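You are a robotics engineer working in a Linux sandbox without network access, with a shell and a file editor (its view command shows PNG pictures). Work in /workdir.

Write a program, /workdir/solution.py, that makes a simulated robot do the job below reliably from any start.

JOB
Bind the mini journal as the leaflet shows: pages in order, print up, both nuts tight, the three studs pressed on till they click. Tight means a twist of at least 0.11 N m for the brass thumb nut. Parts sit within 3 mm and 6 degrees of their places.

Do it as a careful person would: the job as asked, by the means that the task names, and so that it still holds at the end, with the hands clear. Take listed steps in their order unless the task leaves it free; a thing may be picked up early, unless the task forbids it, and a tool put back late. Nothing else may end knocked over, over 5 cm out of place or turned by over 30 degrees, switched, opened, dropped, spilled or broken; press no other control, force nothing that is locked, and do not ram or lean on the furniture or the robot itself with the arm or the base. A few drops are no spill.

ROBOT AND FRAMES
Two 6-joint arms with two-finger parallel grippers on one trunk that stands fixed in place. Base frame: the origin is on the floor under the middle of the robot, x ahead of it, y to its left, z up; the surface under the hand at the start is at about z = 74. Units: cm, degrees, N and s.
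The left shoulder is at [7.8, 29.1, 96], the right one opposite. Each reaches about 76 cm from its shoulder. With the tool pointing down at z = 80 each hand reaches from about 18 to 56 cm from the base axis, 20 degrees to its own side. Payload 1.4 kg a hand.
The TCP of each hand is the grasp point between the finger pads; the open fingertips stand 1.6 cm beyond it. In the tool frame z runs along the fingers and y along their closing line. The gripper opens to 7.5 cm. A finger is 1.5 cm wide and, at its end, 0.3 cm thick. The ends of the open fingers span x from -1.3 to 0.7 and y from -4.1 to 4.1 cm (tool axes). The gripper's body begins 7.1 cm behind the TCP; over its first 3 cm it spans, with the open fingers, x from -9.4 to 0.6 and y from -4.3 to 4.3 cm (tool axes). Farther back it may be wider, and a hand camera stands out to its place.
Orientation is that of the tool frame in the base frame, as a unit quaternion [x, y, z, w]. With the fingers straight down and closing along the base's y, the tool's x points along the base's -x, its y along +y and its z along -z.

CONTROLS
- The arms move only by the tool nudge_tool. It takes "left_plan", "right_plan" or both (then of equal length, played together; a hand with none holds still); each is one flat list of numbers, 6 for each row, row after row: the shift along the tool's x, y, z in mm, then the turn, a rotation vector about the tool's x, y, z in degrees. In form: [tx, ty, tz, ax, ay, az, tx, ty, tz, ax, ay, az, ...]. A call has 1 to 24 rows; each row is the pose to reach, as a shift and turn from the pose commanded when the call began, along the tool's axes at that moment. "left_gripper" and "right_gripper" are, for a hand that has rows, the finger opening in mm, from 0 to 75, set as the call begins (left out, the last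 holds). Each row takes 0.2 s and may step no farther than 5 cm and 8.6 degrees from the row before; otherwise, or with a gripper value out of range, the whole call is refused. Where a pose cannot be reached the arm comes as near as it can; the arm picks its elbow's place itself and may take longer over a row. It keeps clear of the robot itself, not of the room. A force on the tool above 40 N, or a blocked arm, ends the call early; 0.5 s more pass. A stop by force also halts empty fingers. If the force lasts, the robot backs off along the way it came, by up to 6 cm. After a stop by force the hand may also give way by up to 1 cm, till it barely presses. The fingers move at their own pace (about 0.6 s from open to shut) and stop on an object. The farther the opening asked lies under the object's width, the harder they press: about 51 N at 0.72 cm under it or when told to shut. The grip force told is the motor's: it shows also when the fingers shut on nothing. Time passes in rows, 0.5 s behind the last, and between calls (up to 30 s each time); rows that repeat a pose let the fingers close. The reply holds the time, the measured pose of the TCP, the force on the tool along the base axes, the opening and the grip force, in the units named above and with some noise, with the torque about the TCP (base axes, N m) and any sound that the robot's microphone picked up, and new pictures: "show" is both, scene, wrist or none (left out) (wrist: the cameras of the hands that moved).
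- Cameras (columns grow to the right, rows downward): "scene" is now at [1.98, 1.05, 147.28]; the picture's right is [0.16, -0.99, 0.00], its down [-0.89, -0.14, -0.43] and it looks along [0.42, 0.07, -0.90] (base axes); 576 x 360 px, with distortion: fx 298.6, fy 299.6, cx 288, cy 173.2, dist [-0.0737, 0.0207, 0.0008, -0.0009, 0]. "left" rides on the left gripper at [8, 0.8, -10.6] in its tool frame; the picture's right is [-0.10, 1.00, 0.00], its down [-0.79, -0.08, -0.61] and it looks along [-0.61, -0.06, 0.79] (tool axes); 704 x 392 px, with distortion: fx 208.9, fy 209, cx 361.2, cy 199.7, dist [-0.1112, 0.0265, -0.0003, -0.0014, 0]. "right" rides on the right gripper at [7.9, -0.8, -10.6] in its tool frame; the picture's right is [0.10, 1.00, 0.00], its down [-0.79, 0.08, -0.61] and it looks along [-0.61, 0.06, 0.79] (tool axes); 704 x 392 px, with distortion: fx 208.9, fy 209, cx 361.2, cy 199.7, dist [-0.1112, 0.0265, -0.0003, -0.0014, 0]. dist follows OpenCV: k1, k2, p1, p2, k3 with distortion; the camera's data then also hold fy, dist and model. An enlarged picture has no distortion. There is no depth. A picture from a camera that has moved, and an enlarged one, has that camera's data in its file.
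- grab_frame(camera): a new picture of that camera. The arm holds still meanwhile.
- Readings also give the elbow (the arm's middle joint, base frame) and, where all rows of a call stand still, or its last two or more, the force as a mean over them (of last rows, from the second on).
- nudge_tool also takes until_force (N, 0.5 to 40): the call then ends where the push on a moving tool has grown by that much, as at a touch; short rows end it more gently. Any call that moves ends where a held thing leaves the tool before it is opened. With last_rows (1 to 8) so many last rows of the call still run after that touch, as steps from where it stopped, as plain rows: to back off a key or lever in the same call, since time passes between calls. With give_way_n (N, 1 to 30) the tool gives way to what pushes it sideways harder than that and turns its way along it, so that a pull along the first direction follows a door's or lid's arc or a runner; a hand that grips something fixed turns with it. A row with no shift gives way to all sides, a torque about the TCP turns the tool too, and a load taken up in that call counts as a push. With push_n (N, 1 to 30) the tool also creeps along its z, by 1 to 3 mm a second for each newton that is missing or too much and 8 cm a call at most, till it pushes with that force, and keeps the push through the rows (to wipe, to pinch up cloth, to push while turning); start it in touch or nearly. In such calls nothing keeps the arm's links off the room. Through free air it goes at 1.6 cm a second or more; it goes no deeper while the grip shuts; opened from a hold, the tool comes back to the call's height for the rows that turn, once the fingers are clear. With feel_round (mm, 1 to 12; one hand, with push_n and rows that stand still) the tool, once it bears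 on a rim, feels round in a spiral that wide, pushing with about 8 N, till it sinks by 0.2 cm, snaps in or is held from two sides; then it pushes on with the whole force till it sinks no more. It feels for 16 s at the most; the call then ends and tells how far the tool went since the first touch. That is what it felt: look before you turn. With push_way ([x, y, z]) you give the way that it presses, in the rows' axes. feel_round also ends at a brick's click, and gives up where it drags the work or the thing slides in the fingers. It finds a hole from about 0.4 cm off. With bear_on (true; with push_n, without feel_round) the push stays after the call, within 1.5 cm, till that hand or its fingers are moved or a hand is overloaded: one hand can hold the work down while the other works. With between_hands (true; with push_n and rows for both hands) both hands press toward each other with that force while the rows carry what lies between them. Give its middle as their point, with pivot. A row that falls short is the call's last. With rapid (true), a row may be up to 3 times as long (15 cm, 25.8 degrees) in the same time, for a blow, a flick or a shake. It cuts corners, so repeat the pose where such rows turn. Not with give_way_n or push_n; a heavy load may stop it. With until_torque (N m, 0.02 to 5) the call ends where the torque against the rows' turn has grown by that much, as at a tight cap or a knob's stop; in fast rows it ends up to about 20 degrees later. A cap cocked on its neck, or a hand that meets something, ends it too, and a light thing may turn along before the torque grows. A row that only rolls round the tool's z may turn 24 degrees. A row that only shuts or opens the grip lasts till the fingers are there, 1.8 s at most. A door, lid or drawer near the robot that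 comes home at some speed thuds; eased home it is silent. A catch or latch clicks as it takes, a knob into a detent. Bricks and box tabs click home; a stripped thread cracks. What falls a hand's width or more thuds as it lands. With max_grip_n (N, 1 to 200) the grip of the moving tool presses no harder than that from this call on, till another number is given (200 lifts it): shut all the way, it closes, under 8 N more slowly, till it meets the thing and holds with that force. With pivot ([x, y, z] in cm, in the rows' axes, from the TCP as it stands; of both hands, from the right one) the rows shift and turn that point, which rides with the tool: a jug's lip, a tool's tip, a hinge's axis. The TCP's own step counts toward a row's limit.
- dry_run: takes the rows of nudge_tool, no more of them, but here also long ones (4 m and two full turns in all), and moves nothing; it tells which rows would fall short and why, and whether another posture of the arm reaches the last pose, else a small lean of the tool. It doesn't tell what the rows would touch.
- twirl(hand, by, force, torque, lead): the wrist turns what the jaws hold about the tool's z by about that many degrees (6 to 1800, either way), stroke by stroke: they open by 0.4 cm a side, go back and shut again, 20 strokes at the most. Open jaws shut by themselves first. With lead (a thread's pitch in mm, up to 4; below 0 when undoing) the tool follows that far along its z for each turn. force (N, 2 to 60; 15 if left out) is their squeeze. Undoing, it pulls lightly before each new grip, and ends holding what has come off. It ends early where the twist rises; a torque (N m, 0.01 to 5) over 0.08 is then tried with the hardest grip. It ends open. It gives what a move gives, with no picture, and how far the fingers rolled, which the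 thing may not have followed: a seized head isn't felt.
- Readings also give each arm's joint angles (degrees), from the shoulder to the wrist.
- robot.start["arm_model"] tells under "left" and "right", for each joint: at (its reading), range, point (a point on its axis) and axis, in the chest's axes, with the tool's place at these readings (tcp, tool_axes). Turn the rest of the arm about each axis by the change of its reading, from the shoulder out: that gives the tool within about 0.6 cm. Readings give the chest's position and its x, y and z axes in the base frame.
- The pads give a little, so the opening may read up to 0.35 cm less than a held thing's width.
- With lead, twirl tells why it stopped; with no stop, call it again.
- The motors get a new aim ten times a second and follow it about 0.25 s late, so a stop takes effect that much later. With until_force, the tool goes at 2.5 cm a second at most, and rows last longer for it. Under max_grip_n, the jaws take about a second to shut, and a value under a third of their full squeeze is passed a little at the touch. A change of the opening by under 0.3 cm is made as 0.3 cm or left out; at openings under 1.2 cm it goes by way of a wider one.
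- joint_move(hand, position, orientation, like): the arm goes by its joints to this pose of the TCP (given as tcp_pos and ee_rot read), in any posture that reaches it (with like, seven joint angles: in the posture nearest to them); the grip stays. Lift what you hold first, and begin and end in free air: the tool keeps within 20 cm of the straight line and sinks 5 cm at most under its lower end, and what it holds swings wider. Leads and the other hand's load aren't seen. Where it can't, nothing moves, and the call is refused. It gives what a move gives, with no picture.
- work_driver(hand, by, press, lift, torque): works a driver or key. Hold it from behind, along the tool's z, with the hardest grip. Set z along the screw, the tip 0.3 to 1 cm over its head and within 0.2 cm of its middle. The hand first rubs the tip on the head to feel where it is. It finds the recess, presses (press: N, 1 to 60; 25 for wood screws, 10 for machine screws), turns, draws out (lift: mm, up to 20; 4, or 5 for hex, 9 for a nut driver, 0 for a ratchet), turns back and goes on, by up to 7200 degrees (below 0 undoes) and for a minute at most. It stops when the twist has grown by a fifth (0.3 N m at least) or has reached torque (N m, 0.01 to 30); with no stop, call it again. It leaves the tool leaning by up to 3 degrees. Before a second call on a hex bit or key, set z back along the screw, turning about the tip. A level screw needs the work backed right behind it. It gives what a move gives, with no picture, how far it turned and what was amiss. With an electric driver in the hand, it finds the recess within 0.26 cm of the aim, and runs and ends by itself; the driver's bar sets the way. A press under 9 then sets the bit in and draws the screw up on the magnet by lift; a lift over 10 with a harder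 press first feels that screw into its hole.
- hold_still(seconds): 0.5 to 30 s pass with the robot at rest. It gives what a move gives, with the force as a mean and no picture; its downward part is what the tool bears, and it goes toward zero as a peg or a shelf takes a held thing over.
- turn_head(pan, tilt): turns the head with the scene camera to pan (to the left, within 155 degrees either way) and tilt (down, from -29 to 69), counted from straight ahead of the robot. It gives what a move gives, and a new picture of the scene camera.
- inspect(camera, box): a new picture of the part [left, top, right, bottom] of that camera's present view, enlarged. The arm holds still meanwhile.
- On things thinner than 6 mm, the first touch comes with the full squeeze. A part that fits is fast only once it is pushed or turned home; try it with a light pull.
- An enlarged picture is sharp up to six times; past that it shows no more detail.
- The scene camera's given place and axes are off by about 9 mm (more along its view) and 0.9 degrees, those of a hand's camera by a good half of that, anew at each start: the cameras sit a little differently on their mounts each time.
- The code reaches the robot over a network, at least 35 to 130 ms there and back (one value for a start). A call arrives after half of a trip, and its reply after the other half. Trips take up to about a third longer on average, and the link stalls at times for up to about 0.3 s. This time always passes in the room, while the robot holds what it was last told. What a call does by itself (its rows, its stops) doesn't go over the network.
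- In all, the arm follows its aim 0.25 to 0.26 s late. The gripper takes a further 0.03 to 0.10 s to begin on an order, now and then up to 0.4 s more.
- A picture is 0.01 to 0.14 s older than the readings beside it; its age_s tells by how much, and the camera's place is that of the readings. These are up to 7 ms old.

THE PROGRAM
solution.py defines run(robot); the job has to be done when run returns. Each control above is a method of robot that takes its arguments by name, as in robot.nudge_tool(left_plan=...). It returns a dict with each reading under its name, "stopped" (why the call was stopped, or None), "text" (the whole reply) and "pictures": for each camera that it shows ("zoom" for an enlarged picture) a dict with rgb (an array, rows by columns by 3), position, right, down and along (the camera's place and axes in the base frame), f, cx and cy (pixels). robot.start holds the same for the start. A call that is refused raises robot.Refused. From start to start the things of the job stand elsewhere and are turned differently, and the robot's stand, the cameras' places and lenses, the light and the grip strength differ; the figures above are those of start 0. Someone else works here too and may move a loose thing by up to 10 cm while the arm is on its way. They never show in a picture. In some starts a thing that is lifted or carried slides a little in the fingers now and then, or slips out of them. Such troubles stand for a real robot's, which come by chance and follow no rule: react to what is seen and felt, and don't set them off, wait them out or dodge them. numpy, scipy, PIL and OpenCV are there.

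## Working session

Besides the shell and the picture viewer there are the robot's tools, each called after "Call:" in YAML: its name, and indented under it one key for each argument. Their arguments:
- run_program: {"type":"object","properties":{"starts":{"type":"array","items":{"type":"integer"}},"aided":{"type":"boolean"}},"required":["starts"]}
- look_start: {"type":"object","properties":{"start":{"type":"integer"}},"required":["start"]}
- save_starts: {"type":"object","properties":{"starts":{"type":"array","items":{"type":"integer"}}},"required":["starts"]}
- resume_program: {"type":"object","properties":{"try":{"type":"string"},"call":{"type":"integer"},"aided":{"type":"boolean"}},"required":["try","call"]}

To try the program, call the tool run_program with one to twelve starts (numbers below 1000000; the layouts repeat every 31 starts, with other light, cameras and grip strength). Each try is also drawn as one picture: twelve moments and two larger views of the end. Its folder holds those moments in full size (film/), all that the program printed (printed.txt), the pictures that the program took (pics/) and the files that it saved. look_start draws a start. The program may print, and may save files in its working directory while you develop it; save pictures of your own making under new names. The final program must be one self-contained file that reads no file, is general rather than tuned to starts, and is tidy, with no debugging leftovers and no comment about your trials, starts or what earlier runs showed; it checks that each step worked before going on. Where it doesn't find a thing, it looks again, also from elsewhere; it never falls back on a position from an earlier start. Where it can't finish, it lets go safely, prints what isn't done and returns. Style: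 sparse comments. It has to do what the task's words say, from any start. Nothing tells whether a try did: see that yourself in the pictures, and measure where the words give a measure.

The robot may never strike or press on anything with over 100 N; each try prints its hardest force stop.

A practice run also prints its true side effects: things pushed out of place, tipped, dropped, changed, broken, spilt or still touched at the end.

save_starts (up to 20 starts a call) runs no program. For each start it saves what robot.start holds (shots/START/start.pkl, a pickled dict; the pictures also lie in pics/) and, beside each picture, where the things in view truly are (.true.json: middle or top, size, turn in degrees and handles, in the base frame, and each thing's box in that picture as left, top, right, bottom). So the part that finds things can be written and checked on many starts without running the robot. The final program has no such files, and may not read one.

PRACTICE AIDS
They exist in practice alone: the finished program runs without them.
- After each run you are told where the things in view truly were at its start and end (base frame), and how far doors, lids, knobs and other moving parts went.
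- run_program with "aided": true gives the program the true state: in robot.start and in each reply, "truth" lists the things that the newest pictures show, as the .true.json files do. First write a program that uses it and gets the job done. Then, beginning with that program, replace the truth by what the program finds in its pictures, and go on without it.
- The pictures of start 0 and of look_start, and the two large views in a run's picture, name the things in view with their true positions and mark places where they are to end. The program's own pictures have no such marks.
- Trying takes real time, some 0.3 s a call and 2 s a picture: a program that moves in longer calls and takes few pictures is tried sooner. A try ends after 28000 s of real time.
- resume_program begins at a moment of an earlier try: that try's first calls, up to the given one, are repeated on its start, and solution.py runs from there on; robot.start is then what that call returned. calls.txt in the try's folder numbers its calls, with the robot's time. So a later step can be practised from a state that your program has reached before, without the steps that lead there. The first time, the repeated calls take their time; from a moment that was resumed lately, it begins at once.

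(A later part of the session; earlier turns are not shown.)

```bash
cd /workdir && cat src/a_base.py src/b_view.py
```

```text
"""Binds the mini journal.

Lengths are in cm. The world frame is the cutting mat's: its origin lies under the middle of the
jig, x runs along the spine, y toward the spine. The mat's grid tells each camera where it is.
"""
import collections
import contextlib
import itertools

import cv2
import numpy as np
from scipy.spatial.transform import Rotation

TABLE_Z, MAT_Z, RAIL_Z, BOARD_Z, LEDGE_Z, POST_Z = 74.0, 74.9, 75.7, 78.14, 80.2, 81.1
MAT_HALF, JIG_HALF = np.array([15.0, 38.0]), np.array([7.0, 4.8])
GRID = 2.0
POST_X, POST_Y, PEG_Y = 3.6, 1.9, -1.0
TIP, REACH, PAD = 1.6, 1.76, 0.6
DOWN = np.diag([-1.0, 1.0, -1.0])
UP = np.array([0.0, 0.0, 1.0])


class Trouble(Exception):
    pass


def turn(vector):
    return Rotation.from_rotvec(np.radians(vector)).as_matrix()


def angles(matrix):
    return np.degrees(Rotation.from_matrix(matrix).as_rotvec())


def frame(position, rotation=np.eye(3)):
    T = np.eye(4)
    T[:3, :3], T[:3, 3] = rotation, position
    return T


def tool(position, lean=0.0, yaw=0.0):
    """Fingers down, leaning away from the camera's side by lean."""
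    return frame(position, turn([0, 0, yaw]) @ turn([0, -lean, 0]) @ DOWN)


def moved(T, step):
    """Shifts a pose by step[:3] and turns it about its own origin by step[3:], in outer axes."""
    return frame(T[:3, 3] + step[:3], turn(step[3:]) @ T[:3, :3])


def raised(T, by):
    return frame(T[:3, 3] + by * UP, T[:3, :3])


def gap(A, B):
    """The step that takes B to A."""
    return np.r_[A[:3, 3] - B[:3, 3], angles(A[:3, :3] @ B[:3, :3].T)]


def carry(T, points):
    return np.asarray(points, float) @ T[:3, :3].T + T[:3, 3]


def gauge(points, tolerance, about):
    """Rows that turn a step about a point into the shifts of other points, in tolerances."""
    rows = [np.c_[np.eye(3), np.radians(np.cross(np.eye(3), p - about)).T] for p in np.atleast_2d(points)]
    return np.vstack([r / np.asarray(tolerance)[:, None] for r in rows])


def best_step(misses, weight, off, sigma):
    """The step that best cancels misses(step), of which large ones count little, and off, in sigmas."""
    step = np.zeros(len(off))
    e = misses(step)
    E = np.array([misses(0.01 * nudge) - e for nudge in np.eye(len(off))]).T / 0.01
    for _ in range(20):
        W = E.T * weight ** 2 / (1 + (e + E @ step) ** 2)
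        step = -np.linalg.solve(W @ E + np.diag(sigma ** -2.0), W @ e + off / sigma ** 2)
    return step


def unit(v):
    return v / np.maximum(np.linalg.norm(v, axis=-1, keepdims=True), 1e-9)


def within(points, half):
    return (np.abs(np.asarray(points)[..., :2]) < half).all(-1)


def heading(v):
    return np.degrees(np.arctan2(v[1], v[0]))


def tilt(T):
    return np.degrees(np.arccos(np.clip(T[2, 2], -1, 1)))


inv = np.linalg.inv
norm = np.linalg.norm


class View:
    """A picture with its lens and its pose: told is as the robot gives it, T in the world."""

    def __init__(self, picture):
        self.rgb = picture["rgb"].astype(np.float32)
        self.f = np.array([picture["f"], picture.get("fy", picture["f"])])
        self.c = np.array([picture["cx"], picture["cy"]]) - 0.5
        self.dist = np.array(picture.get("dist", np.zeros(5)), float)
        axes = np.array([picture["right"], picture["down"], picture["along"]]).T
        self.told = frame(picture["position"], Rotation.from_matrix(axes).as_matrix())
        self.T = self.told
        self.size = np.array(self.rgb.shape[1::-1])
        self.grey, self.support = None, 0

    def bend(self, xy):
        k1, k2, p1, p2 = self.dist[:4]
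        x, y = xy[..., 0], xy[..., 1]
        r = x * x + y * y
        g = 1 + k1 * r + k2 * r * r
        return np.stack([x * g + 2 * p1 * x * y + p2 * (r + 2 * x * x),
                         y * g + p1 * (r + 2 * y * y) + 2 * p2 * x * y], -1)

    def project(self, points, T=None):
        T = self.T if T is None else T
        local = (np.asarray(points, float) - T[:3, 3]) @ T[:3, :3]
        xy = np.clip(local[..., :2] / np.maximum(local[..., 2:], 1e-2), -20, 20)
        return (self.bend(xy) if self.dist.any() else xy) * self.f + self.c

    def ray(self, pixels, T=None):
        T = self.T if T is None else T
        xy = bent = (np.asarray(pixels, float) - self.c) / self.f
        for _ in range(25 if self.dist.any() else 0):
            xy = xy + 0.8 * (bent - self.bend(xy))
        return np.concatenate([xy, np.ones_like(xy[..., :1])], -1) @ T[:3, :3].T

    def on_level(self, pixels, z, T=None):
        T = self.T if T is None else T
        d = self.ray(pixels, T)
        return T[:3, 3] + d * (z - T[2, 3]) / np.minimum(d[..., 2:], -1e-3)

    def inside(self, pixels, margin=3):
        return ((pixels > margin) & (pixels < self.size - 1 - margin)).all(-1)

    def sample(self, pixels, image=None):
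        image = self.rgb if image is None else image
        uv = np.clip(pixels, -9, 9999).astype(np.float32).reshape(len(pixels), -1, 2)
        out = cv2.remap(image, uv[..., 0], uv[..., 1], cv2.INTER_LINEAR)
        return out.reshape(pixels.shape[:-1] + image.shape[2:])

    def plan(self, z, xs, ys):
        """The level z seen from above: rows along xs, columns along ys."""
        X, Y = np.meshgrid(xs, ys, indexing="ij")
        return self.sample(self.project(np.stack([X, Y, np.full_like(X, z)], -1)))


def grid_pieces():
    middles = [(x, y, MAT_Z, 0) for x in range(-14, 15, 2) for y in range(-35, 36, 2)]
    middles += [(x, y, MAT_Z, 1) for y in range(-36, 37, 2) for x in range(-13, 14, 2)]
    middles = np.array(middles)
    return middles[:, :3], middles[:, 3].astype(int)


GRID_MIDDLES, GRID_AXES = grid_pieces()


def grid_marks(view, span):
    """Finds pieces of grid line within span of where they are expected.

    Gives their pixels, the world axis across each, their contrast and pixels per cm across them.
    """
    uv = view.project(GRID_MIDDLES)
    across, along = np.eye(3)[GRID_AXES], np.eye(3)[1 - GRID_AXES]
    way = unit(view.project(GRID_MIDDLES + 0.1 * along) - uv)
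    side = 10 * (view.project(GRID_MIDDLES + 0.1 * across) - uv)
    scale = np.abs(way[:, 0] * side[:, 1] - way[:, 1] * side[:, 0])
    depth = unit(GRID_MIDDLES - view.T[:3, 3]) @ view.T[:3, 2]
    keep = view.inside(uv) & (depth > 0.5) & (scale > 4.5)
    if keep.sum() < 8:
        raise Trouble("the mat is out of view")
    middles, axes, across, along, scale = (a[keep] for a in (GRID_MIDDLES, GRID_AXES, across, along, scale))
    blur = np.maximum(0.9 / scale, 0.035)
    count = 61 if span > 0.6 else 31
    t = np.linspace(-1, 1, count) * (span + 2.5 * blur)[:, None]
    s = np.linspace(-0.85, 0.85, 18)
    patch = view.sample(view.project(middles[:, None, None] + t[:, :, None, None] * across[:, None, None]
                                     + s[None, None, :, None] * along[:, None, None]))
    light = np.log(patch.mean(-1) + 3)
    tint = np.log(patch.mean(2) + 3)
    tint -= tint.mean(-1, keepdims=True)
    level = light.mean((1, 2))
    plain = np.ptp(cv2.blur(light.reshape(-1, 18), (3, 1)).reshape(light.shape), axis=(1, 2)) < 0.65
    plain &= level > np.log(0.55 * (np.median(view.rgb[::8, ::8]) if view.grey is None else view.grey.mean()))
    u = (t[:, :, None] - t[:, None, :]) / blur[:, None, None]
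    bell = np.exp(-u * u / 2)
    bell /= bell.sum(2, keepdims=True)
    hat = bell * ((bell * u * u).sum(2, keepdims=True) - u * u)
    ridge = (hat * light.mean(2)[:, None, :]).sum(2)
    ridge[np.abs(t) > span] = -1
    rows, i = np.arange(len(t)), np.clip(ridge.argmax(1), 1, count - 2)
    before, peak, after = ridge[rows, i - 1], ridge[rows, i], ridge[rows, i + 1]
    good = plain & (before > -1) & (after > -1) & (peak > 0.006)
    if good.sum() < 8:
        raise Trouble("the mat's grid doesn't show")
    good &= np.abs(tint - np.median(tint[good].mean(1), 0)).max((1, 2)) < 0.08
    good &= np.abs(level - np.median(level[good] if good.any() else level)) < 0.5
    if good.sum() < 8:
        raise Trouble("the mat's grid doesn't show")
    view.grey = np.median(patch[good].mean((1, 2)), 0)
    offset = t[rows, i] + 0.5 * (before - after) / np.minimum(before - 2 * peak + after, -1e-9) * (t[:, 1] - t[:, 0])
    pixels = view.project(middles + offset[:, None] * across)
    return pixels[good], axes[good], peak[good], scale[good]


def grid_misses(view, marks, T):
    spot = view.on_level(marks[0], MAT_Z, T)[np.arange(len(marks[1])), marks[1]]
    return spot - GRID * np.round(spot / GRID), spot


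def grid_fit(view, marks, T, prior, sigma, noise, use=None):
    _, axes, contrast, scale = marks
    miss, spot = grid_misses(view, marks, T)
    use = np.ones(len(axes), bool) if use is None else use
    lines, rays, rows = (spot - miss)[use], view.ray(marks[0][use], np.eye(4)), np.arange(use.sum())
    weight = (np.sqrt(np.minimum(contrast / 0.04, 1)) / np.maximum(noise, np.maximum(0.3 / scale, 0.009)))[use]

    def misses(step):
        C = moved(T, step)
        d = rays @ C[:3, :3].T
        return weight * ((C[:3, 3] + d * (MAT_Z - C[2, 3]) / np.minimum(d[:, 2:], -1e-3))[rows, axes[use]] - lines)

    for _ in range(2):
        T = moved(T, best_step(misses, 1.0, gap(T, prior), sigma))
    return T


def grid_lock(view, marks, seed, sigma):
    """Locks onto the grid in a patch about seed and grows the patch."""
    spots = view.on_level(marks[0], MAT_Z)
    reach = norm(spots - seed, axis=1)
    miss, _ = grid_misses(view, marks, view.T)
    shift = np.zeros(6)
    for axis in (0, 1):
        weight = np.minimum(marks[2], 0.04) * np.exp(-(reach / 4) ** 2) * (marks[1] == axis)
        shift[axis] = -np.angle((weight * np.exp(2j * np.pi * miss / GRID)).sum()) * GRID / (2 * np.pi)
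    T = start = moved(view.T, shift)
    for radius in (4.5, 7, 10, 15, 25, 99):
        T = grid_fit(view, marks, T, start, sigma, 0.1, reach < radius)
    return T, (np.abs(grid_misses(view, marks, T)[0]) < 0.15).sum()


def bold_line_votes(view, marks, axis):
    """Every fifth line is bolder: the evidence for each of the five ways the lock may lie."""
    miss, spot = grid_misses(view, marks, view.T)
    use = (np.abs(miss) < 0.03 + 0.6 / marks[3]) & (marks[1] == axis)
    index, strength = np.round(spot[use] / GRID).astype(int), np.log(marks[2][use])
    places = view.on_level(marks[0][use], MAT_Z)
    beside = (norm(places[:, None] - places[None], axis=2) < 4.7) & (index[:, None] != index[None])
    excess = np.array([s - np.median(strength[b]) if b.sum() > 1 else np.nan for s, b in zip(strength, beside)])
    votes = np.zeros(5)
    for line in np.unique(index):
        values = excess[(index == line) & ~np.isnan(excess)]
        if len(values):
            votes[line % 5] += min(len(values), 5) * (np.clip(np.median(values), 0, 0.8) - 0.35)
    return votes


def bold_line_shift(view, marks, expected, doubt):
    off, shift = (expected - view.on_level(view.size / 2, MAT_Z))[:2], np.zeros(6)
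    for axis in (0, 1):
        votes = bold_line_votes(view, marks, axis)
        shift[axis] = GRID * max(range(-2, 3), key=lambda k: votes[-k % 5]
                                 - 1.5 * np.log1p(((k * GRID - off[axis]) / (doubt + 0.5)) ** 2))
    return shift


def grid_guess(view, sigma):
    """The best of a few locks that start where the grid shows richest."""
    marks = grid_marks(view, 1.0)
    spots = view.on_level(marks[0], MAT_Z)
    near = np.exp(-(norm(spots[:, None] - spots[None], axis=2) / 4) ** 2) * np.minimum(marks[2], 0.04)
    rich = np.minimum(near @ (marks[1] == 0), near @ (marks[1] == 1))
    best, most = view.T, 0
    for _ in range(4):
        seed = spots[rich.argmax()]
        rich[norm(spots - seed, axis=1) < 5] = 0
        T, count = grid_lock(view, marks, seed, sigma)
        if count > most:
            best, most = T, count
        if most > 0.8 * len(spots):
            break
    return best


def locate(view, doubt=0.5, tilt=2.0):
    """Sets view.T from the mat's grid; it is off by about doubt (cm) and tilt (degrees) before."""
    prior, sigma = view.T, np.r_[[doubt] * 3, [tilt] * 3]
    expected = view.on_level(view.size / 2, MAT_Z)
    found = []
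    for search in (False, True):
        view.T = prior
        try:
            if search:
                view.T = grid_guess(view, sigma + [0.5, 0.5, 0.5, 0, 0, 0])
            for span, noise in ((0.45, 0.1), (0.25, 0.03)):
                marks = grid_marks(view, span)
                view.T = grid_fit(view, marks, view.T, view.T if search else prior, sigma, noise)
            view.T = moved(view.T, bold_line_shift(view, marks, expected, doubt))
            marks = grid_marks(view, 0.16)
        except Trouble:
            continue
        view.T = grid_fit(view, marks, view.T, view.T, sigma, 0.0)
        good = np.abs(grid_misses(view, marks, view.T)[0]) < 0.015 + 0.4 / marks[3]
        support = min((good & (marks[1] == axis)).sum() for axis in (0, 1))
        strain = norm(gap(view.T, prior) / sigma)
        if support >= 5 and good.mean() > 0.7 and strain < 9:
            found.append((good.sum() - strain ** 2, support, view.T))
            if doubt < 1 and support >= 12 and good.mean() > 0.9 and strain < 2:
                break
    if not found:
        view.T = prior
        raise Trouble("the mat's grid doesn't fit the picture")
    _, view.support, view.T = max(found, key=lambda f: f[0])
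    return view
```

```bash
cd /workdir && cat src/c_hand.py src/c_search.py
```

```text
JOINTS = [0, 1, 3, 4, 5, 6]
JOINT_SCATTER = np.array([0.14, 0.18, 0.18, 0.2, 0.18, 0.18])
LAGS = np.array([[-0.26, -1.15, -0.5, -0.38, -0.47, -0.4], [0.26, 0.85, 0.35, 0.38, 0.45, 0.4]])
LAG_SPREAD = np.array([0.2, 0.8, 0.6, 0.4, 0.35, 0.35])
JOINT_SETS = [np.array(s, bool) for s in itertools.product((0, 1), repeat=6) if any(s)]
STIFFNESS = np.array([1.4, 1.4, 1.4, 0.17, 0.17, 0.17])
TRUNK_FRONT, TRUNK_TOP = 17.5, 89.0
ERROR_SIZES = np.array([2.0] * 6 + [1.0] * 3 + [0.5] * 3 + [0.6] * 3 + [1.0] * 3)


class Hand:
    """One arm. It learns its joints' friction from the readings and its true pose from the pictures."""

    def __init__(self, robot, side):
        self.robot, self.side, self.sign = robot, side, 1 if side == "left" else -1
        model = robot.start["arm_model"][side]
        chest = frame(robot.start["chest position"], np.array(robot.start["chest axes"]).T)
        self.zero = np.array(model["at"])[JOINTS]
        self.limits = np.array(model["range"])[JOINTS].T
        self.points = carry(chest, np.array(model["point"])[JOINTS])
        self.axes = unit(np.array(model["axis"])[JOINTS] @ chest[:3, :3].T)
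        self.home = frame(carry(chest, model["tcp"]),
                          Rotation.from_matrix(chest[:3, :3] @ np.array(model["tool_axes"]).T).as_matrix())
        self.lens = View(robot.start["pictures"][side])
        self.told_mount = inv(self.home) @ self.lens.told
        self.mount = self.told_mount.copy()
        self.world = np.eye(4)
        self.lag, self.snaps = LAGS.copy(), 0
        self.forget()
        self.hear(robot.start)
        self.aim, self.synced = self.told, False

    def forget(self):
        self.normal, self.evidence = np.diag(ERROR_SIZES ** -2), np.zeros(len(ERROR_SIZES))
        self.error, self.rest = np.zeros(len(ERROR_SIZES)), np.zeros(6)
        self.seen_at = self.learnt_at = self.grey = None

    def hear(self, reply):
        self.reply = reply
        self.q = np.array(reply[self.side + "_joint angles"])[JOINTS]
        self.told = frame(reply[self.side + "_tcp_pos"], self.chain(self.q)[0][:3, :3])
        self.width = reply[self.side + "_grip_width"]
        self.snaps += any(sound in str(reply.get("heard")) for sound in ("snap", "click"))
        return reply

    def chain(self, q):
        """The tool's pose, its Jacobian (cm and degrees per degree) and the joints' places."""
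        R, t, axes, points = np.eye(3), np.zeros(3), [], []
        turns = Rotation.from_rotvec(self.axes * np.radians(q - self.zero)[:, None]).as_matrix()
        for axis, point, Q in zip(self.axes, self.points, turns):
            axes.append(R @ axis)
            points.append(R @ point + t)
            t, R = R @ (point - Q @ point) + t, R @ Q
        T, axes, points = frame(t, R) @ self.home, np.array(axes), np.array(points)
        return T, np.vstack([np.radians(np.cross(axes, T[:3, 3] - points)).T, axes.T]), points

    def error_terms(self, q):
        T, J, points = self.chain(q)
        out = unit((T[:3, 3] - points[0]) * [1, 1, 0])
        sag = J[:, 1:4] * ((T[:3, 3] - points[1:4]) @ out) / 40
        swing = np.vstack([np.radians(np.cross(np.eye(3), T[:3, 3] - points[1])).T, np.eye(3)])
        return T, J, np.hstack([J, np.eye(6)[:, :3], swing, np.vstack([np.zeros((3, 3)), T[:3, :3]]), sag])

    def true_at(self, q, told=None):
        """The true pose in the world at these joint readings, and the Jacobian in the world's axes."""
        T, J, terms = self.error_terms(q)
        error = terms @ self.error
        if self.seen_at is not None:
            error = error + self.rest * np.exp(-(norm(T[:3, 3] - self.seen_at[:3, 3]) / 20) ** 2)
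        return self.world @ moved(T if told is None else told, error), np.kron(np.eye(2), self.world[:3, :3]) @ J

    @property
    def pose(self):
        return self.true_at(self.q, self.told)[0]

    @property
    def shoulder(self):
        return carry(self.world, self.points[0])

    @property
    def body(self):
        """Points on the gripper's body and camera, in the tool's frame."""
        body = list(itertools.product((-9.4, -6, -3, 0.6), np.linspace(-4.5, 4.5, 7), (-7.1, -10.1)))
        return np.vstack([body, self.mount[:3, 3] + list(itertools.product((-1.2, 1.2), repeat=3))])

    def trunk_lift(self, T, slope=3):
        """How far a pose has to be raised to stay clear of the robot's trunk."""
        x, _, z = carry(inv(self.world) @ T, self.body).T
        return max((TRUNK_TOP - slope * np.maximum(x - TRUNK_FRONT, 0) - z).max(), 0)

    def bearing(self, point):
        return heading(np.asarray(point)[:2] - self.shoulder[:2])

    def nearest(self, goal, q=None, margin=1.0, bend=5.0):
        """The joint readings that come nearest to a true pose, and by how much they miss it."""
        low, high = self.limits[0] + margin, self.limits[1] - margin
        low[2] = bend
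        if q is None:
            swing = heading(carry(inv(self.world), goal[:3, 3]) - self.points[0])
            roll = (heading((inv(self.world) @ goal)[:2, 1]) - 90 - swing + 180) % 360 - 180
            q = np.clip([swing * self.axes[0, 2], 50, 60, 60, 90, roll * self.axes[5, 2]], low, high)
        weight = np.array([1, 1, 1, 0.35, 0.35, 0.35])
        for _ in range(30):
            T, J = self.true_at(q)
            miss, J = weight * gap(goal, T), weight[:, None] * J
            if norm(miss) < 0.004:
                break
            J = J * ~np.where(J.T @ miss < 0, q <= low, q >= high)
            step = np.linalg.solve(J.T @ J + 2e-5 * np.eye(6), J.T @ miss)
            q, before = np.clip(q + step * min(1, 25 / max(np.abs(step).max(), 1e-9)), low, high), q
            if np.abs(q - before).max() < 0.005:
                break
        return q, norm(miss)

    def elbow(self, goal, margin=4.0):
        """How far the elbow is bent at a pose, 0 where it is out of reach."""
        if norm(goal[:2, 3] - self.shoulder[:2]) > 73 or self.sign * (self.shoulder[1] - goal[1, 3]) > 47:
            return 0
        if self.trunk_lift(goal, 99) or norm(carry(goal, self.body)[:, :2] - self.shoulder[:2], axis=1).min() < 9:
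            return 0
        q, miss = self.nearest(goal, margin=margin)
        return q[2] if miss < 0.02 and q[2] < 150 else 0

    def send(self, aims, opening=None, **options):
        if opening is not None:
            options[self.side + "_gripper"] = float(np.clip(10 * opening, 0, 75))
        rows = [self.aim]
        for T in aims:
            start, step = rows[-1], gap(T, rows[-1])
            count = int(max(norm(step[:3]) / 4.8, norm(step[3:]) / 8.3)) + 1
            rows += [moved(start, step * k / count) for k in range(1, count + 1)]
        for first in range(1, len(rows), 24):
            steps = [inv(self.aim) @ T for T in rows[first:first + 24]]
            plan = [float(v) for S in steps for v in (*10 * S[:3, 3], *angles(S[:3, :3]))]
            reply = self.hear(self.robot.nudge_tool(**{self.side + "_plan": plan}, **options))
            self.aim = self.aim @ steps[-1]
            if reply["stopped"] or "out of reach" in reply["text"]:
                self.aim, self.synced = self.told, False
                break
        return reply

    def follow(self, path, learn=True, **options):
        """Leads the joints along path, each ahead of it by its friction's dead band.

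        The give-way mode tracks most closely. The last row puts each joint in the middle of its
        band, where it doesn't creep.
        """
        aims, way, since, start = [], np.zeros(6), self.q, self.q
        for q in path:
            going = np.abs(q - since) > 0.04
            way, since = np.where(going, np.sign(q - since), way), np.where(going, q, since)
            aims.append(self.chain(q + self.lag.mean(0) + way * np.ptp(self.lag, axis=0) / 2)[0])
        self.send(aims + [aims[-1], self.chain(q + self.lag.mean(0))[0]], give_way_n=30, **options)
        if self.reply["stopped"] or "out of reach" in self.reply["text"]:
            raise Trouble(f"the {self.side} hand was stopped: {self.reply['stopped'] or 'out of reach'}")
        for j in np.nonzero((np.abs(q - start) > 0.1) & (way == np.sign(q - start)) & self.synced & learn)[0]:
            change = 0.25 * np.clip(q[j] - self.q[j], -0.5, 0.5)
            if abs(self.q[j] - start[j]) < 0.05:
                change = way[j] * max(abs(change), 0.08)
            self.lag[int(way[j] > 0), j] += change
        self.lag = np.clip(self.lag, LAGS - LAG_SPREAD, LAGS + LAG_SPREAD)

    def line(self, q, goal, pace, slack=0.1):
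        at = self.true_at(q)[0]
        step, path = gap(goal, at), []
        count = int(np.ceil(max(norm(step[:3]) / pace, norm(step[3:]) / 6, 1e-6)))
        for share in np.arange(1, count + 1) / count:
            q, miss = self.nearest(moved(at, share * step), q)
            if miss > slack:
                raise Trouble(f"the {self.side} hand can't get there")
            path.append(q)
        return path

    def arrive(self, path, **options):
        before = path[-2] if len(path) > 1 else self.q
        self.follow(path[:-1] + [0.35 * before + 0.65 * path[-1], path[-1]], **{"learn": len(path) < 7, **options})

    def go(self, *goals, pace=2.5, slack=0.1, **options):
        """Moves through the goals in straight lines, at most pace cm a row."""
        path = [self.q]
        for goal in goals:
            path += self.line(path[-1], goal, pace, slack)
        self.arrive(path[1:], **options)

    def travel(self, goal, lift, **options):
        """Rises, crosses by the joints and comes down to goal; lift tells how far a pose has to be raised."""
        path = self.line(self.q, raised(self.pose, lift(self.pose)), 1.5, 9)
        over = self.nearest(raised(goal, lift(goal)))[0]
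        count = int(np.max(np.abs(over - path[-1]) / [3.5, 4, 6, 6, 6, 6])) + 2
        for q in np.linspace(path[-1], over, count)[1:]:
            T = self.true_at(q)[0]
            path.append(self.nearest(raised(T, lift(T)), q)[0])
        self.arrive(path + self.line(path[-1], goal, 2.0, 9), **options)

    def dip_way(self):
        """The step of the tool for each cm that the shoulder alone lowers it, and the shoulder's turn."""
        column = self.true_at(self.q)[1][:, 1]
        return column / -column[2], np.eye(6)[1] / -column[2]

    def dip(self, by):
        """Lowers the tool by the shoulder alone, so that the other joints stay stuck where they are."""
        self.follow([self.q + self.dip_way()[1] * d for d in np.linspace(0, by, int(abs(by) / 0.25) + 2)[1:]], False)

    def lower(self, by):
        """Dips till the tool has sunk by that much, or is held up by a few newtons."""
        goal, behind = self.pose[2, 3] - by, 0
        for _ in range(3):
            aim = goal - min(0.7 * behind, 0.4)
            self.dip(self.pose[2, 3] - aim)
            behind = self.pose[2, 3] - aim
            if self.pose[2, 3] < goal + 0.12:
                break

    def bear(self, q, point, forces):
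        """Presses straight down at point with these forces in turn, by winding the joints' springs from q."""
        T, J = self.true_at(q)
        give = (np.degrees(J[:3].T @ -UP) + J[3:].T @ np.cross(point - T[:3, 3], -UP)) / 100 / STIFFNESS
        return self.send([self.chain(q + self.lag.mean(0) + give * force)[0] for force in forces], give_way_n=30)

    def settle(self, goal, measure, tries=12):
        """Corrects, with as few joints as will do, till measure @ (what is left of the way) is under 1."""
        for _ in range(tries):
            T, J = self.true_at(self.q, self.told)
            miss, J = measure @ gap(goal, T), measure @ J
            if norm(miss) < 1:
                return True
            best, least = None, np.inf
            for use in JOINT_SETS:
                step = np.zeros(6)
                step[use] = np.linalg.solve(J[:, use].T @ J[:, use] + 0.05 * np.eye(use.sum()), J[:, use].T @ miss)
                cost = norm(miss - J @ step) ** 2 + 0.5 * norm(J[:, use] * JOINT_SCATTER[use]) ** 2
                if cost < least:
                    best, least = step, cost
            self.follow([self.q + best])
        return False

    def sync(self, goal=None):
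        """A joint move in free air to a pose as read, after which the commanded pose is known exactly."""
        goal = self.told if goal is None else goal
        try:
            self.hear(self.robot.joint_move(hand=self.side, position=goal[:3, 3].tolist(),
                                            orientation=Rotation.from_matrix(goal[:3, :3]).as_quat().tolist(),
                                            like=np.insert(self.q, 2, 0).tolist()))
        except self.robot.Refused:
            return False
        self.aim, self.synced = goal, True
        return True

    def grip(self, opening, force=None):
        self.send([self.aim], opening=opening, **({"max_grip_n": force} if force else {}))
        return self.width

    def picture(self, points, width):
        """An enlarged picture around points, at least width pixels of the camera's view wide."""
        uv = np.clip(self.lens.project(np.atleast_2d(points), self.pose @ self.mount), 0, self.lens.size)
        shape = self.lens.size / self.lens.size[0]
        half = shape * min(max(width, 1.15 * (np.ptp(uv, axis=0) / shape).max()), 520) / 2
        middle = np.clip((uv.min(0) + uv.max(0)) / 2, half, self.lens.size - half)
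        box = [int(round(v)) for v in (*(middle - half), *(middle + half))]
        view = View(self.robot.inspect(camera=self.side, box=box)["pictures"]["zoom"])
        self.told = view.told @ inv(self.told_mount)
        view.T, view.grey = self.pose @ self.mount, self.grey
        return view

    def look(self, points, width=380):
        """A picture whose pose, and with it the hand's, is taken from the mat's grid."""
        view = self.picture(points, width)
        away = 99 if self.seen_at is None else norm(gap(self.told, self.seen_at) * [1, 1, 1, 0.3, 0.3, 0.3])
        try:
            locate(view, *((0.3, 1.0) if away < 6 else (0.6, 2.0) if away < 99 else (1.6, 4.0)))
        except Trouble:
            if self.seen_at is None:
                raise
            view.grey, view.support = self.grey, 0
            return view
        self.grey = view.grey
        error = gap(inv(self.world) @ view.T @ inv(self.mount), self.told)
        terms = self.error_terms(self.q)[2]
        if self.learnt_at is None or norm(gap(self.told, self.learnt_at) * [1, 1, 1, 0.3, 0.3, 0.3]) > 3:
            weighted = terms.T / np.array([0.12] * 3 + [0.17] * 3) ** 2
            self.normal, self.evidence = self.normal + weighted @ terms, self.evidence + weighted @ error
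            self.error, self.learnt_at = np.linalg.solve(self.normal, self.evidence), self.told
        self.rest, self.seen_at = error - terms @ self.error, self.told
        return view

    def fingertips(self, views):
        """Finds the camera's true place on the gripper from the open fingertips, dark in all the views."""
        view, half = views[0], self.width / 2 + 0.1
        light = cv2.GaussianBlur(np.max([v.rgb.max(2) for v in views], 0), (0, 0), 1.2)
        rays = []
        for sign in (-1, 1):
            tip, root = view.project([[0.6, sign * half, TIP], [-0.3, sign * (half + 0.2), -1.5]], self.told_mount)
            way = unit(root - tip)
            s, t = np.arange(-110.0, 130), np.arange(-90.0, 91)
            pixels = tip + s[:, None, None] * way + t[None, :, None] * np.array([way[1], -way[0]])
            patch = np.where(view.inside(pixels, 0), view.sample(pixels, light), np.nan)
            dark, bright = np.nanpercentile(patch[-40:], 25), np.nanpercentile(patch[:90], 50)
            mask = (patch < dark + 0.5 * min(bright - dark, dark + 30)).astype(np.uint8)
            mask = cv2.morphologyEx(mask, cv2.MORPH_OPEN, np.ones((3, 3), np.uint8))
            labels = cv2.connectedComponents(mask)[1]
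            rows, columns = np.nonzero(labels == np.bincount(labels.ravel(), minlength=2)[1:].argmax() + 1)
            if bright < 1.4 * dark or len(rows) < 1500 or (rows < rows.min() + 12).sum() > 330:
                raise Trouble("a fingertip doesn't show")
            apex = pixels[rows.min(), 0] + columns[rows < rows.min() + 4].mean() * np.array([way[1], -way[0]])
            rays.append(view.ray(apex, self.told_mount))
        both = np.c_[-rays[0], rays[1]]
        depth = np.linalg.lstsq(both, [0, 2 * half, 0], rcond=None)[0]
        place = np.array([0.6, 0, TIP]) - (rays[0] * depth[0] + rays[1] * depth[1]) / 2
        if norm(both @ depth - [0, 2 * half, 0]) > 0.25 or norm(place - self.told_mount[:3, 3]) > 3:
            raise Trouble("the fingertips don't fit the camera")
        self.mount = frame(place, self.told_mount[:3, :3])


BENCH = np.array([[-20.0, -46.0], [22.0, 46.0]])


def lattice(low, high, step):
    xs, ys = (np.arange(a, b + step / 2, step) for a, b in zip(low, high))
    return xs, ys, np.stack(np.meshgrid(xs, ys, indexing="ij"), -1)


def find_mat(view):
    """The world frame in the base frame: a grey mat on a lighter table, the dark jig and its light board in the middle."""
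    spots = lattice(-MAT_HALF - 3, MAT_HALF + 3, 0.5)[2]
    mat = within(spots, MAT_HALF - 0.5) & ~within(spots, JIG_HALF + [3, 1])
    regions = [~within(spots, MAT_HALF + 1), mat, mat & within(spots, [15, 9]),
               within(spots, JIG_HALF) & ~within(spots, [9, 3.6]), within(spots, [5, 2.5])]
    xs, ys, _ = lattice([5, -75], [90, 75], 0.5)
    best, world = 0.01, None
    for yaw in range(-12, 13, 2):
        R = frame([0, 0, 0], turn([0, 0, yaw]))
        view.T = inv(R) @ view.told
        plan = view.plan(MAT_Z + 1, xs, ys) + 1
        light, tinted = plan.mean(-1), plan.min(-1) < 0.7 * plan.max(-1)
        for grey in np.geomspace(50, 160, 8):
            same = (np.abs(np.log(light / grey)) < 0.22) & ~tinted
            kinds = [light > 1.25 * grey, same, same, light < 0.8 * grey, light > 1.15 * grey]
            score = np.prod([0.05 + cv2.matchTemplate(kind.astype(np.float32), (region / region.sum()).astype(np.float32), cv2.TM_CCORR)
                             for kind, region in zip(kinds, regions)], axis=0)
            i, j = np.unravel_index(score.argmax(), score.shape)
            if score[i, j] > best:
                best, world = score[i, j], R @ frame([xs[i] - spots[0, 0, 0], ys[j] - spots[0, 0, 1], 0])
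    if world is None:
        raise Trouble("the mat doesn't show")
    return world
```

```bash
cd /workdir && cat src/d_things.py
```

```text
def tones(rgb, grey):
    return np.log((rgb + 8) / (grey + 8))


def circle(radius, z, count=40):
    a = np.arange(count) * 2 * np.pi / count
    return np.c_[radius * np.cos(a), radius * np.sin(a), np.full(count, z)]


def edges_near(view, uv, out, span, like=None):
    """The edges within span pixels of uv along out, where like falls if it is given, and their weights."""
    k = np.arange(-2 * span - 6, 2 * span + 7) / 2
    beside = np.array([[-1.3], [0], [1.3]]) * (out[:, ::-1] * [1, -1])[:, None, None]
    profile = view.sample(uv[:, None, None] + k[:, None, None] * out[:, None, None] + beside).mean(2)
    rise = norm(profile[:, 8:-4] - profile[:, 4:-8], axis=2) / view.grey.mean()
    score = np.sqrt(rise) * np.exp(-0.5 * (k[6:-6] / span) ** 2)
    if like is None:
        score *= 0.5 * (rise > 0.06)
    else:
        likes = like(profile)
        score *= likes[:, :-12] * (1.02 - likes[:, 12:])
    score = score[:, 1:-1] * (rise[:, 1:-1] >= rise[:, :-2]) * (rise[:, 1:-1] > rise[:, 2:])
    rows, i = np.arange(len(uv)), score.argmax(1)
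    before, peak, after = rise[rows, i], rise[rows, i + 1], rise[rows, i + 2]
    offset = k[i + 7] + 0.25 * (before - after) / np.minimum(before - 2 * peak + after, -1e-9)
    weight = np.minimum(score[rows, i] / 0.25, 1) * (score[rows, i] > 0.04) * view.inside(uv, span + 4)
    return uv + (offset * (weight > 0))[:, None] * out, weight


class Thing:
    """Something whose pose T is fitted to its edges in pictures.

    Its marks are, for each piece of edge: its point, how that may swell, the number of its edge,
    the way out of it in the picture, and the pixel and weight of the edge found there.
    """

    T = view = None
    refuted, astray = (), False

    def fit(self, views, prior, sigma, start=None):
        """The pose, and the share of its edges that the pictures bear out."""
        T = prior if start is None else start
        for reach, noise, give in ((0.4, 3.5, 0.2), (0.3, 2.0, 0.2), (0.18, 1.1, 0.6), (0.11, 0.6, 1), (0.09, 0.5, 1)):
            spans = [int(np.clip(reach * view.f[0] / norm(T[:3, 3] - view.T[:3, 3]), 3, 25)) for view in views]
            marks = [self.marks(view, T, span, reach < 0.15) for view, span in zip(views, spans)]
            edge, weight = (np.concatenate([m[i] for m in marks]) for i in (2, 5))
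            swells = np.ones(marks[0][1].shape[2])

            def misses(step):
                pose = moved(T, step[:6])
                return np.concatenate([((view.project(carry(pose, points + swell @ step[6:])) - found) * out).sum(1)
                                       for view, (points, swell, _, out, found, _) in zip(views, marks)]) / noise

            step = best_step(misses, 0.7 * weight, np.r_[gap(T, prior), 0 * swells], np.r_[sigma, give * swells])
            good = (np.abs(misses(step)) < 2.8) & (weight > 0)
            T = moved(T, step[:6])
        counts = np.bincount(edge, minlength=6)
        self.shares = np.where(counts > 0, np.bincount(edge, good, 6) / np.maximum(counts, 1), np.nan)
        return T, self.sureness()

    def find(self, views, prior, sigma, *wider):
        """The pose within sigma of prior or, where the pictures speak against that, within a wider spread."""
        T, sureness = self.fit(views, prior, sigma)
        for spread in wider:
            strained = norm(gap(T, prior) / sigma) > 4.5
            if sureness < 0.85 or strained:
                fits = [self.fit(views, prior, spread, start) for start in [T] + self.search(views, prior, spread)]
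                best = max(fits, key=lambda fit: fit[1])
                if strained or best[1] > sureness + 0.07:
                    (T, sureness), sigma = best, spread
        self.sure = sureness
        if sureness < self.least_sure:
            raise Trouble(f"the {self.name} isn't where it was expected")
        return T


class Sheet(Thing):
    """A page, the cover or the strip. Its frame lies in the middle of its top, y toward the spine."""

    least_sure = 0.45

    def __init__(self, name, width, length, colour, thickness=0.16, margin=0.9):
        self.name, self.width, self.length, self.thickness = name, width, length, thickness
        self.colour = np.array(colour)
        self.holes = np.array([[x, width / 2 - margin, 0] for x in (-POST_X, POST_X)])
        self.shell = np.array([[x * length / 2, y * width / 2, 0] for x in (-1, 1) for y in (-1, 1)])
        xs = np.linspace(0.4 - length / 2, length / 2 - 0.4, 30)
        ys = np.linspace(0.35 - width / 2, width / 2 - 0.35, int(3 * width) + 2)
        edges = [(np.array([[x, s * width / 2, 0] for x in xs]), np.tile([0, s, 0], (len(xs), 1))) for s in (-1, 1)]
        edges += [(np.array([[s * length / 2, y, 0] for y in ys]), np.tile([s, 0, 0], (len(ys), 1))) for s in (-1, 1)]
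        edges += [(hole + circle(0.3, 0, 16), -circle(1, 0, 16)) for hole in self.holes]
        self.points, self.normals = (np.vstack(a) for a in zip(*edges))
        self.edge = np.concatenate([[i] * len(e[0]) for i, e in enumerate(edges)])
        sides, along = np.eye(6)[self.edge, :4], np.where(self.edge < 2, *(self.points[:, :2] / self.shell[-1, :2]).T)
        vague = 0.025 if thickness < 0.2 else 0.06
        self.swell = self.normals[:, :, None] * np.c_[vague * sides, vague / 2 * sides * along[:, None], 0.03 * (self.edge > 3)][:, None]
        self.face = np.array([[x, y, 0] for x in 0.9 * xs for y in np.linspace(-0.3, 0.3, 5) * width])
        self.underside = np.vstack([self.face, self.points]) - thickness * UP

    def like(self, tone, colour=None):
        """How well tones match its colour, from 0 to 1, with allowance for shade."""
        colour = self.colour if colour is None else colour
        light = tone.mean(-1) - colour.mean()
        vivid = norm(colour - colour.mean())
        hue = norm(tone - colour - light[..., None], axis=-1) / (0.05 + 0.25 * vivid)
        return np.exp(-0.5 * hue ** 2 - 0.5 * (light / (np.where(light < 0, 0.5, 0.2) + 0.6 * vivid)) ** 2)

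    def marks(self, view, T, span, fine):
        seen = tones(view.sample(view.project(carry(T, self.face))), view.grey)
        seen = np.median(seen - seen.mean(1, keepdims=True), 0) + np.percentile(seen.mean(1), 75)
        colour = seen if self.like(seen) > 0.3 else self.colour
        points, normals = carry(T, self.points), self.normals @ T[:3, :3].T
        uv = view.project(points)
        out = unit(view.project(points + 0.02 * np.cross(T[:3, 2], normals)) - uv)[:, ::-1] * [1, -1]
        out *= np.sign((out * (view.project(points + 0.02 * normals) - uv)).sum(1, keepdims=True))
        found = edges_near(view, uv, out, span, lambda rgb: self.like(tones(rgb, view.grey), colour))
        return self.points, self.swell, self.edge, out, *found

    def matcher(self, views):
        """A function that tells, for steps from a pose, how well its outline there frames its colour, to that reach."""
        likes = [cv2.GaussianBlur(self.like(tones(view.rgb, view.grey)).astype(np.float32), (0, 0), 1.5) for view in views]

        def match(T, steps, reach):
            depth = np.where(self.edge < 4, min(reach, self.width / 3), min(reach, 0.25))[:, None] * self.normals
            local = np.vstack([(self.points - depth)[::2], (self.points + depth)[::2], self.face[::7]]) @ T[:3, :3].T
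            points = np.einsum("nij,kj->nki", turn(steps[:, 3:]), local) + T[:3, 3] + steps[:, None, :3]
            seen = np.mean([view.sample(view.project(points), like) for view, like in zip(views, likes)], axis=0)
            inner, outer, face = (part.mean(1) for part in np.split(seen, np.array([1, 2]) * len(depth[::2]), axis=1))
            return inner - outer + max(reach - 0.5, 0) * (face - outer)

        return match

    def home_in(self, match, T, spread):
        """Scatters poses about T, ever closer about those that match best."""
        random, mean, spread = np.random.default_rng(0), np.zeros(6), np.array(spread, float)
        for reach in (0.7, 0.55, 0.4, 0.3, 0.2, 0.14):
            steps = mean + spread * random.standard_normal((600, 6))
            best = steps[np.argsort(-match(T, steps, reach))[:25]]
            mean, spread = best.mean(0), 0.15 * spread + best.std(0)
        return moved(T, best[0])

    def search(self, views, T, spread):
        T = self.home_in(self.matcher(views), T, spread)
        return [T @ frame([x, 0, 0]) for x in (0, -0.3, 0.3)]

    def size_up(self, views, place, others):
        """Finds how it lies, flat or leaning, within some 10 cm of place."""
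        match, fits, start = self.matcher(views), [], frame(place * [1, 1, 0])
        steps = np.random.default_rng(0).standard_normal((8000, 6)) * [5, 5, 0, 22, 14, 22]
        below = np.einsum("nij,kj->nki", turn(steps[:, 3:]), self.underside[::7]) + start[:3, 3] + steps[:, None, :3]
        steps[:, 2] = (surface(below.reshape(-1, 3) + TABLE_Z * UP, others).reshape(len(steps), -1) - below[..., 2]).max(1)
        scores = match(start, steps, 1.0)
        for _ in range(6):
            step = steps[scores.argmax()]
            scores[norm((steps - step) / [2, 2, 2, 25, 15, 20], axis=1) < 1.3] = -9
            T = self.home_in(match, self.home_in(match, moved(start, step), [1, 1, 1, 15, 10, 12]), [0.4, 0.4, 0.4, 6, 3, 3])
            for pose in (T, T @ frame([0, 0, 0], turn([0, 0, 180]))):
                pose, sureness = self.fit(views, pose, [0.5, 0.5, 0.5, 5, 5, 5])
                fits.append((sureness + match(pose, np.zeros((1, 6)), 0.3)[0], sureness, pose))
        self.fits = sorted(fits, key=lambda fit: -fit[0])  #D
        score, sureness, T = max(fits, key=lambda fit: fit[0])
        if score < 0.8 or sureness < self.least_sure:
            raise Trouble(f"the {self.name} isn't where it was expected")
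        return T

    def sureness(self):
        return self.shares.mean()

    def spot(self, views, others):
        """How well, up to about 1, and where its colour best fills its outline. Places on the jig count less."""
        xs, ys, spots = lattice(*BENCH, 0.25)
        near = lattice([-7, -7], [7, 7], 0.25)[2]
        half, best, pose = self.shell[-1, :2], 0, None
        places = [(RAIL_Z, 1.6 * ~within(spots, JIG_HALF + [1.5, 0.5])), (BOARD_Z + 1, 0.55 * within(spots, JIG_HALF + 7))]
        for view, (level, weight) in itertools.product(views, places):
            for place in self.refuted:
                weight = weight * np.where(norm(spots - place[:2], axis=-1) < 6, 0.4, 1)
            plan = view.plan(level, xs, ys)
            like = (weight * self.like(tones(plan, view.grey))).astype(np.float32)
            for yaw in range(-90, 90, 6):
                local = near @ turn([0, 0, yaw])[:2, :2]
                inside, around = within(local, half - 0.1), within(local, half + 1.2) & ~within(local, half + 0.3)
                score = cv2.filter2D(like, -1, inside / inside.sum(), borderType=cv2.BORDER_CONSTANT)
                score -= cv2.filter2D(like + ~plan.any(-1), -1, around / around.sum(), borderType=cv2.BORDER_REPLICATE)
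                i, j = np.unravel_index(score.argmax(), score.shape)
                if score[i, j] > best:
                    best, pose = score[i, j], frame([xs[i], ys[j], level + self.thickness], turn([0, 0, yaw]))
        return best, pose

    def top_at(self, points):
        local = carry(inv(self.T), points)
        return within(local, self.shell[-1, :2] + 0.05) * (points[:, 2] - local[:, 2])


class Round(Thing):
    """A nut, stud, post or peg. Its frame lies in its middle, z along its axis toward its top.

    shape lists the rings (radius, z) that make its outline, lines the rings that show on its ends,
    bores the ends (z) that show a dark hole.
    """

    least_sure = 0.35

    def __init__(self, name, hue, shape, lines=(), bores=()):
        self.name, self.hue, self.bores = name, np.array(hue) - 1 / 3, bores
        self.lines = [*lines, *[(0.26, z) for z in bores]]
        self.shell = self.underside = np.vstack([circle(*ring) for ring in shape])
        self.radius, self.height = self.shell[:, 0].max(), np.ptp(self.shell[:, 2])
        self.width = 2 * self.radius
        self.waist = np.linspace(*[z for radius, z in shape if radius == self.radius], 9)[:, None] * UP
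        self.clicked = False

    def like(self, rgb, grey, faintest=0.3):
        """How well pixels match its hue, from 0 to 1, whatever their brightness."""
        c = rgb / grey
        c = (c - c.mean(-1, keepdims=True)) / (c.sum(-1, keepdims=True) + 0.15)
        share = c @ self.hue / (self.hue @ self.hue)
        off = norm(c - share[..., None] * self.hue, axis=-1) / norm(self.hue) / np.maximum(share, 0.3)
        return np.clip((share - faintest) / 0.33, 0, 1) * np.exp(-(off / 0.4) ** 4)

    def blob(self, rgb, grey, radius, faintest=0.28):
        """Its hue against the background's, with the glare and the holes within; radius is its own in pixels."""
        small, large = (cv2.getStructuringElement(cv2.MORPH_ELLIPSE, (2 * int(k * radius) + 1,) * 2) for k in (0.5, 1.7))
        like, light = self.like(rgb, grey, faintest).astype(np.float32), rgb.mean(-1) + 1
        behind = cv2.morphologyEx(like, cv2.MORPH_OPEN, large)
        like = (like - behind) / np.maximum(1 - behind, 0.4)
        glare = light / np.maximum(cv2.morphologyEx(light, cv2.MORPH_OPEN, large), 1.3 * grey.mean())
        glare = np.clip(6 * (glare - 1.25), 0, 1).astype(np.float32) * cv2.dilate(like, small, iterations=3)
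        return cv2.morphologyEx(np.maximum(like, glare * (rgb.max(-1) > 225)), cv2.MORPH_CLOSE, small)

    def outline(self, view, T, count=60):
        shown = in_sight(view, carry(T, self.shell))
        shell = self.shell[shown] if shown.sum() > 12 else self.shell
        uv = view.project(carry(T, shell))
        hull = cv2.convexHull(uv.astype(np.float32), returnPoints=False)[:, 0]
        hull = np.r_[hull, hull[0]]
        sides = np.diff(uv[hull], axis=0)
        run = np.r_[0, np.cumsum(norm(sides, axis=1))]
        at = (np.arange(count) + 0.5) / count * run[-1]
        points = np.stack([np.interp(at, run, c) for c in shell[hull].T], 1)
        return points, unit(sides[np.searchsorted(run, at) - 1][:, ::-1] * [1, -1])

    def marks(self, view, T, span, fine):
        points, out = self.outline(view, T)
        found = edges_near(view, view.project(carry(T, points)), out, span, lambda rgb: self.like(rgb, view.grey))
        marks, eye = [(points, np.zeros(len(out), int), out, *found)], unit(carry(inv(T), view.T[:3, 3]))
        for i, (radius, z) in enumerate(self.lines, 1):
            points = circle(radius, z, int(16 + 20 * radius))
            if fine and eye[2] * np.sign(z) > 0.25 and in_sight(view, carry(T, points)).mean() > 0.6:
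                uv = view.project(carry(T, points))
                out = unit((np.roll(uv, 1, 0) - np.roll(uv, -1, 0))[:, ::-1] * [1, -1])
                found, weight = edges_near(view, uv, out, max(span // 2, 2))
                marks.append((points, np.full(len(out), i), out, found, weight * in_sight(view, carry(T, points))))
        points, *rest = (np.concatenate(a) for a in zip(*marks))
        return points, points[:, :, None] * 0.03, *rest

    def sureness(self):
        return self.shares[0]

    def matcher(self, view, place):
        """A function that shifts a pose near place, level and within reach, to where its outline best holds the blob.

        It also gives how well that is, in areas of its end.
        """
        scale = 14 * norm(place - view.T[:3, 3]) / view.f[0] / self.radius
        corner = view.project(place) - 60 / scale
        M = np.c_[scale * np.eye(2), -scale * corner]
        crop = cv2.warpAffine(cv2.GaussianBlur(view.rgb, (0, 0), 0.4 / scale), M, (120, 120))
        votes = 2 * self.blob(crop, view.grey, 14) - 1

        def match(T, reach):
            mask = np.zeros((120, 120), np.uint8)
            uv = (view.project(carry(T, self.outline(view, T)[0])) - corner) * scale
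            cv2.fillConvexPoly(mask, np.round(16 * uv).astype(np.int32), 1, shift=4)
            n = int(14 * reach / self.radius)
            score = cv2.matchTemplate(np.pad(votes, n, constant_values=-1), mask.astype(np.float32), cv2.TM_CCORR)
            shift = np.array(np.unravel_index(score.argmax(), score.shape))[::-1] - n
            return frame(view.on_level(view.project(T[:3, 3]) + shift / scale, T[2, 3]), T[:3, :3]), score.max() / 616

        return match

    def search(self, views, T, spread):
        return [self.matcher(views[0], T[:3, 3])(T, 3 * spread[0])[0]]

    def bore_shows(self, view, T):
        """Above 0 where the holes that face the camera are seen dark, below 0 where they are missing."""
        eye, shows = unit(carry(inv(T), view.T[:3, 3])), 0
        for z in self.bores:
            hole, face = carry(T, circle(0.12, z)), carry(T, circle(0.45, z))
            dark, light = (np.median(view.sample(view.project(ring)).max(-1)) for ring in (hole, face))
            facing = np.clip(eye[2] * np.sign(z) / 0.2 - 0.7, 0, 1) * in_sight(view, hole).mean()
            shows += facing * np.clip(0.7 - dark / (light + 5), -0.3, 0.3)
        return shows

    def size_up(self, views, place, others):
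        """Finds how it lies near place: upright, upside down, leaning or on its side, and on what."""
        matchers = [self.matcher(view, place) for view in views]
        pixel, fits = views[-1].project(matchers[-1](frame(place), 2.2)[0][:3, 3]), []
        lies = [(0, 0), (180, 0), *itertools.product((45, 90, 135), range(0, 360, 30))]
        for level, (tipped, way) in itertools.product({TABLE_Z, MAT_Z, *surface(place + circle(1, 0, 6), others)}, lies):
            R = turn([0, 0, way]) @ turn([0, tipped, 0])
            T = matchers[-1](frame(views[-1].on_level(pixel, level - (self.shell @ R[2]).min()), R), 0.6)[0]
            under = surface(T[:3, 3] + circle(0.8 if tipped % 90 else 0.35, 0, 6), others)
            if np.abs(under - level).min() > 0.05 or (tipped % 90 and np.ptp(under) < 0.3):
                continue
            give, poses, score = 12 if tipped % 180 else 0.1, [], 0
            for view, match in zip(views, matchers):
                pose, sureness = self.fit([view], T, [0.4, 0.4, 0.02 + give / 80, give, give, give], match(T, 0.4)[0])
                score += match(pose, 0)[1] + self.bore_shows(view, pose) + sureness + 0.7 * np.nansum(self.shares[1:] - 0.55)
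                poses.append(pose[:3, 2:])
            odd = 0.1 * (tipped > 0) + 0.2 * (12 < tilt(pose) % 90 < 78) + abs(headroom(carry(pose, self.shell), others, margin=-0.2))
            fits.append((score / len(views) - odd - 0.6 * norm(np.ptp(poses, axis=0)), sureness, pose))
        self.fits = sorted(fits, key=lambda fit: -fit[0])  #D
        score, sureness, T = max(fits, key=lambda fit: fit[0], default=(0, 0, None))
        if score < 0.5 or sureness < self.least_sure:
            raise Trouble(f"the {self.name} isn't where it was expected")
        return T

    def spot(self, views, others):
        """How well, up to 1, and where a disc of its hue stands out best. Places behind known things count less."""
        xs, ys, spots = lattice(*BENCH, 0.15)
        away = norm(lattice([-2.4, -2.4], [2.4, 2.4], 0.15)[2], axis=-1)
        disc, ring = away < self.radius, np.abs(away - self.radius - 0.9) < 0.4
        best, pose = 0, None
        for view in views:
            plan = view.plan(MAT_Z + 0.6, xs, ys)
            blob = self.blob(plan, view.grey, self.radius / 0.15, 0.18)
            rays = np.dstack([spots, np.full(blob.shape, MAT_Z + 0.6)])[blob > 0] - view.T[:3, 3]
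            for z in (75.0, 75.6, 77, 78, 80):
                at = view.T[:3, 3] + rays * (z - view.T[2, 3]) / rays[:, 2:]
                known = surface(at, others) >= z if z == 75.0 else known | (surface(at, others) >= z)
            blob[blob > 0] *= np.where(known, 0.45, 1)
            score = cv2.filter2D(blob, -1, disc / disc.sum()) - 2 * cv2.filter2D(blob + ~plan.any(-1), -1, ring / ring.sum())
            score *= within(spots - BENCH.mean(0), np.ptp(BENCH, axis=0) / 2 - 2)
            for place in [*self.refuted, *(other.T[:3, 3] for other in others if isinstance(other, Round))]:
                score *= 1 - 0.7 * (norm(spots - place[:2], axis=-1) < 1.5)
            i, j = np.unravel_index(score.argmax(), score.shape)
            if score[i, j] > best:
                pixel = view.project([xs[i], ys[j], MAT_Z + 0.6])
                places = [view.on_level(pixel, level + self.height / 2) for level in (MAT_Z, TABLE_Z)]
                best, pose = score[i, j], frame(places[0] if within(places[0], MAT_HALF) else places[1])
        return best, pose

    def top_at(self, points):
        return (norm(points[:, :2] - self.T[:2, 3], axis=1) < self.radius + 0.2) * carry(self.T, self.shell)[:, 2].max()


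BRASS = (0.52, 0.37, 0.11)
POST = Round("post", BRASS, [(0.25, -0.5), (0.25, 0.35), (0.15, 0.5)], [(0.15, 0.5)])
PEG = Round("peg", BRASS, [(0.22, -0.18), (0.22, 0.09), (0.15, 0.18)], [(0.15, 0.18)])


def binding_order():
    """As the leaflet shows; the colours are logarithms against the mat's grey."""
    return [Sheet("red page", 5.6, 11.0, (0.57, -0.30, -0.45)),
            Sheet("yellow page", 5.45, 10.44, (0.72, 0.59, -0.28)),
            Sheet("blue page", 5.6, 11.0, (-0.18, 0.15, 0.53)),
            Sheet("brown page", 5.53, 10.63, (0.32, -0.01, -0.42), thickness=0.3),
            Sheet("pink page", 5.6, 11.0, (0.72, 0.35, 0.43)),
            Sheet("green page", 5.4, 10.2, (0.01, 0.38, -0.17)),
            Sheet("orange page", 5.56, 10.83, (0.69, 0.23, -0.53)),
            Sheet("purple page", 5.46, 10.45, (0.24, -0.12, 0.32)),
            Sheet("teal page", 5.6, 11.0, (-0.47, 0.21, 0.24)),
            Sheet("cover", 5.75, 11.15, (0.73, 0.69, 0.57), thickness=0.24, margin=0.97),
            Sheet("spine strip", 1.8, 11.2, (-0.38, -0.56, -0.66))]


def nuts():
    shape = [(0.68, -0.7), (0.89, -0.2), (0.89, 0.7)]
    return [Round(f"{place} nut", BRASS, shape, shape[::2], [-0.7, 0.7]) for place in ("near", "far")]


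def studs():
    """From the near peg to the far one, as the leaflet shows."""
    kinds = [("blue stud", 0.75, (0.22, 0.28, 0.5)), ("green stud", 0.85, (0.21, 0.49, 0.3)), ("red stud", 0.95, (0.61, 0.22, 0.17))]
    return [Round(name, hue, [(r - 0.05, -0.45), (r, -0.4), (r, 0.33), (r - 0.12, 0.45)], [(r - 0.22, 0.45)], [-0.45])
            for name, r, hue in kinds]
```

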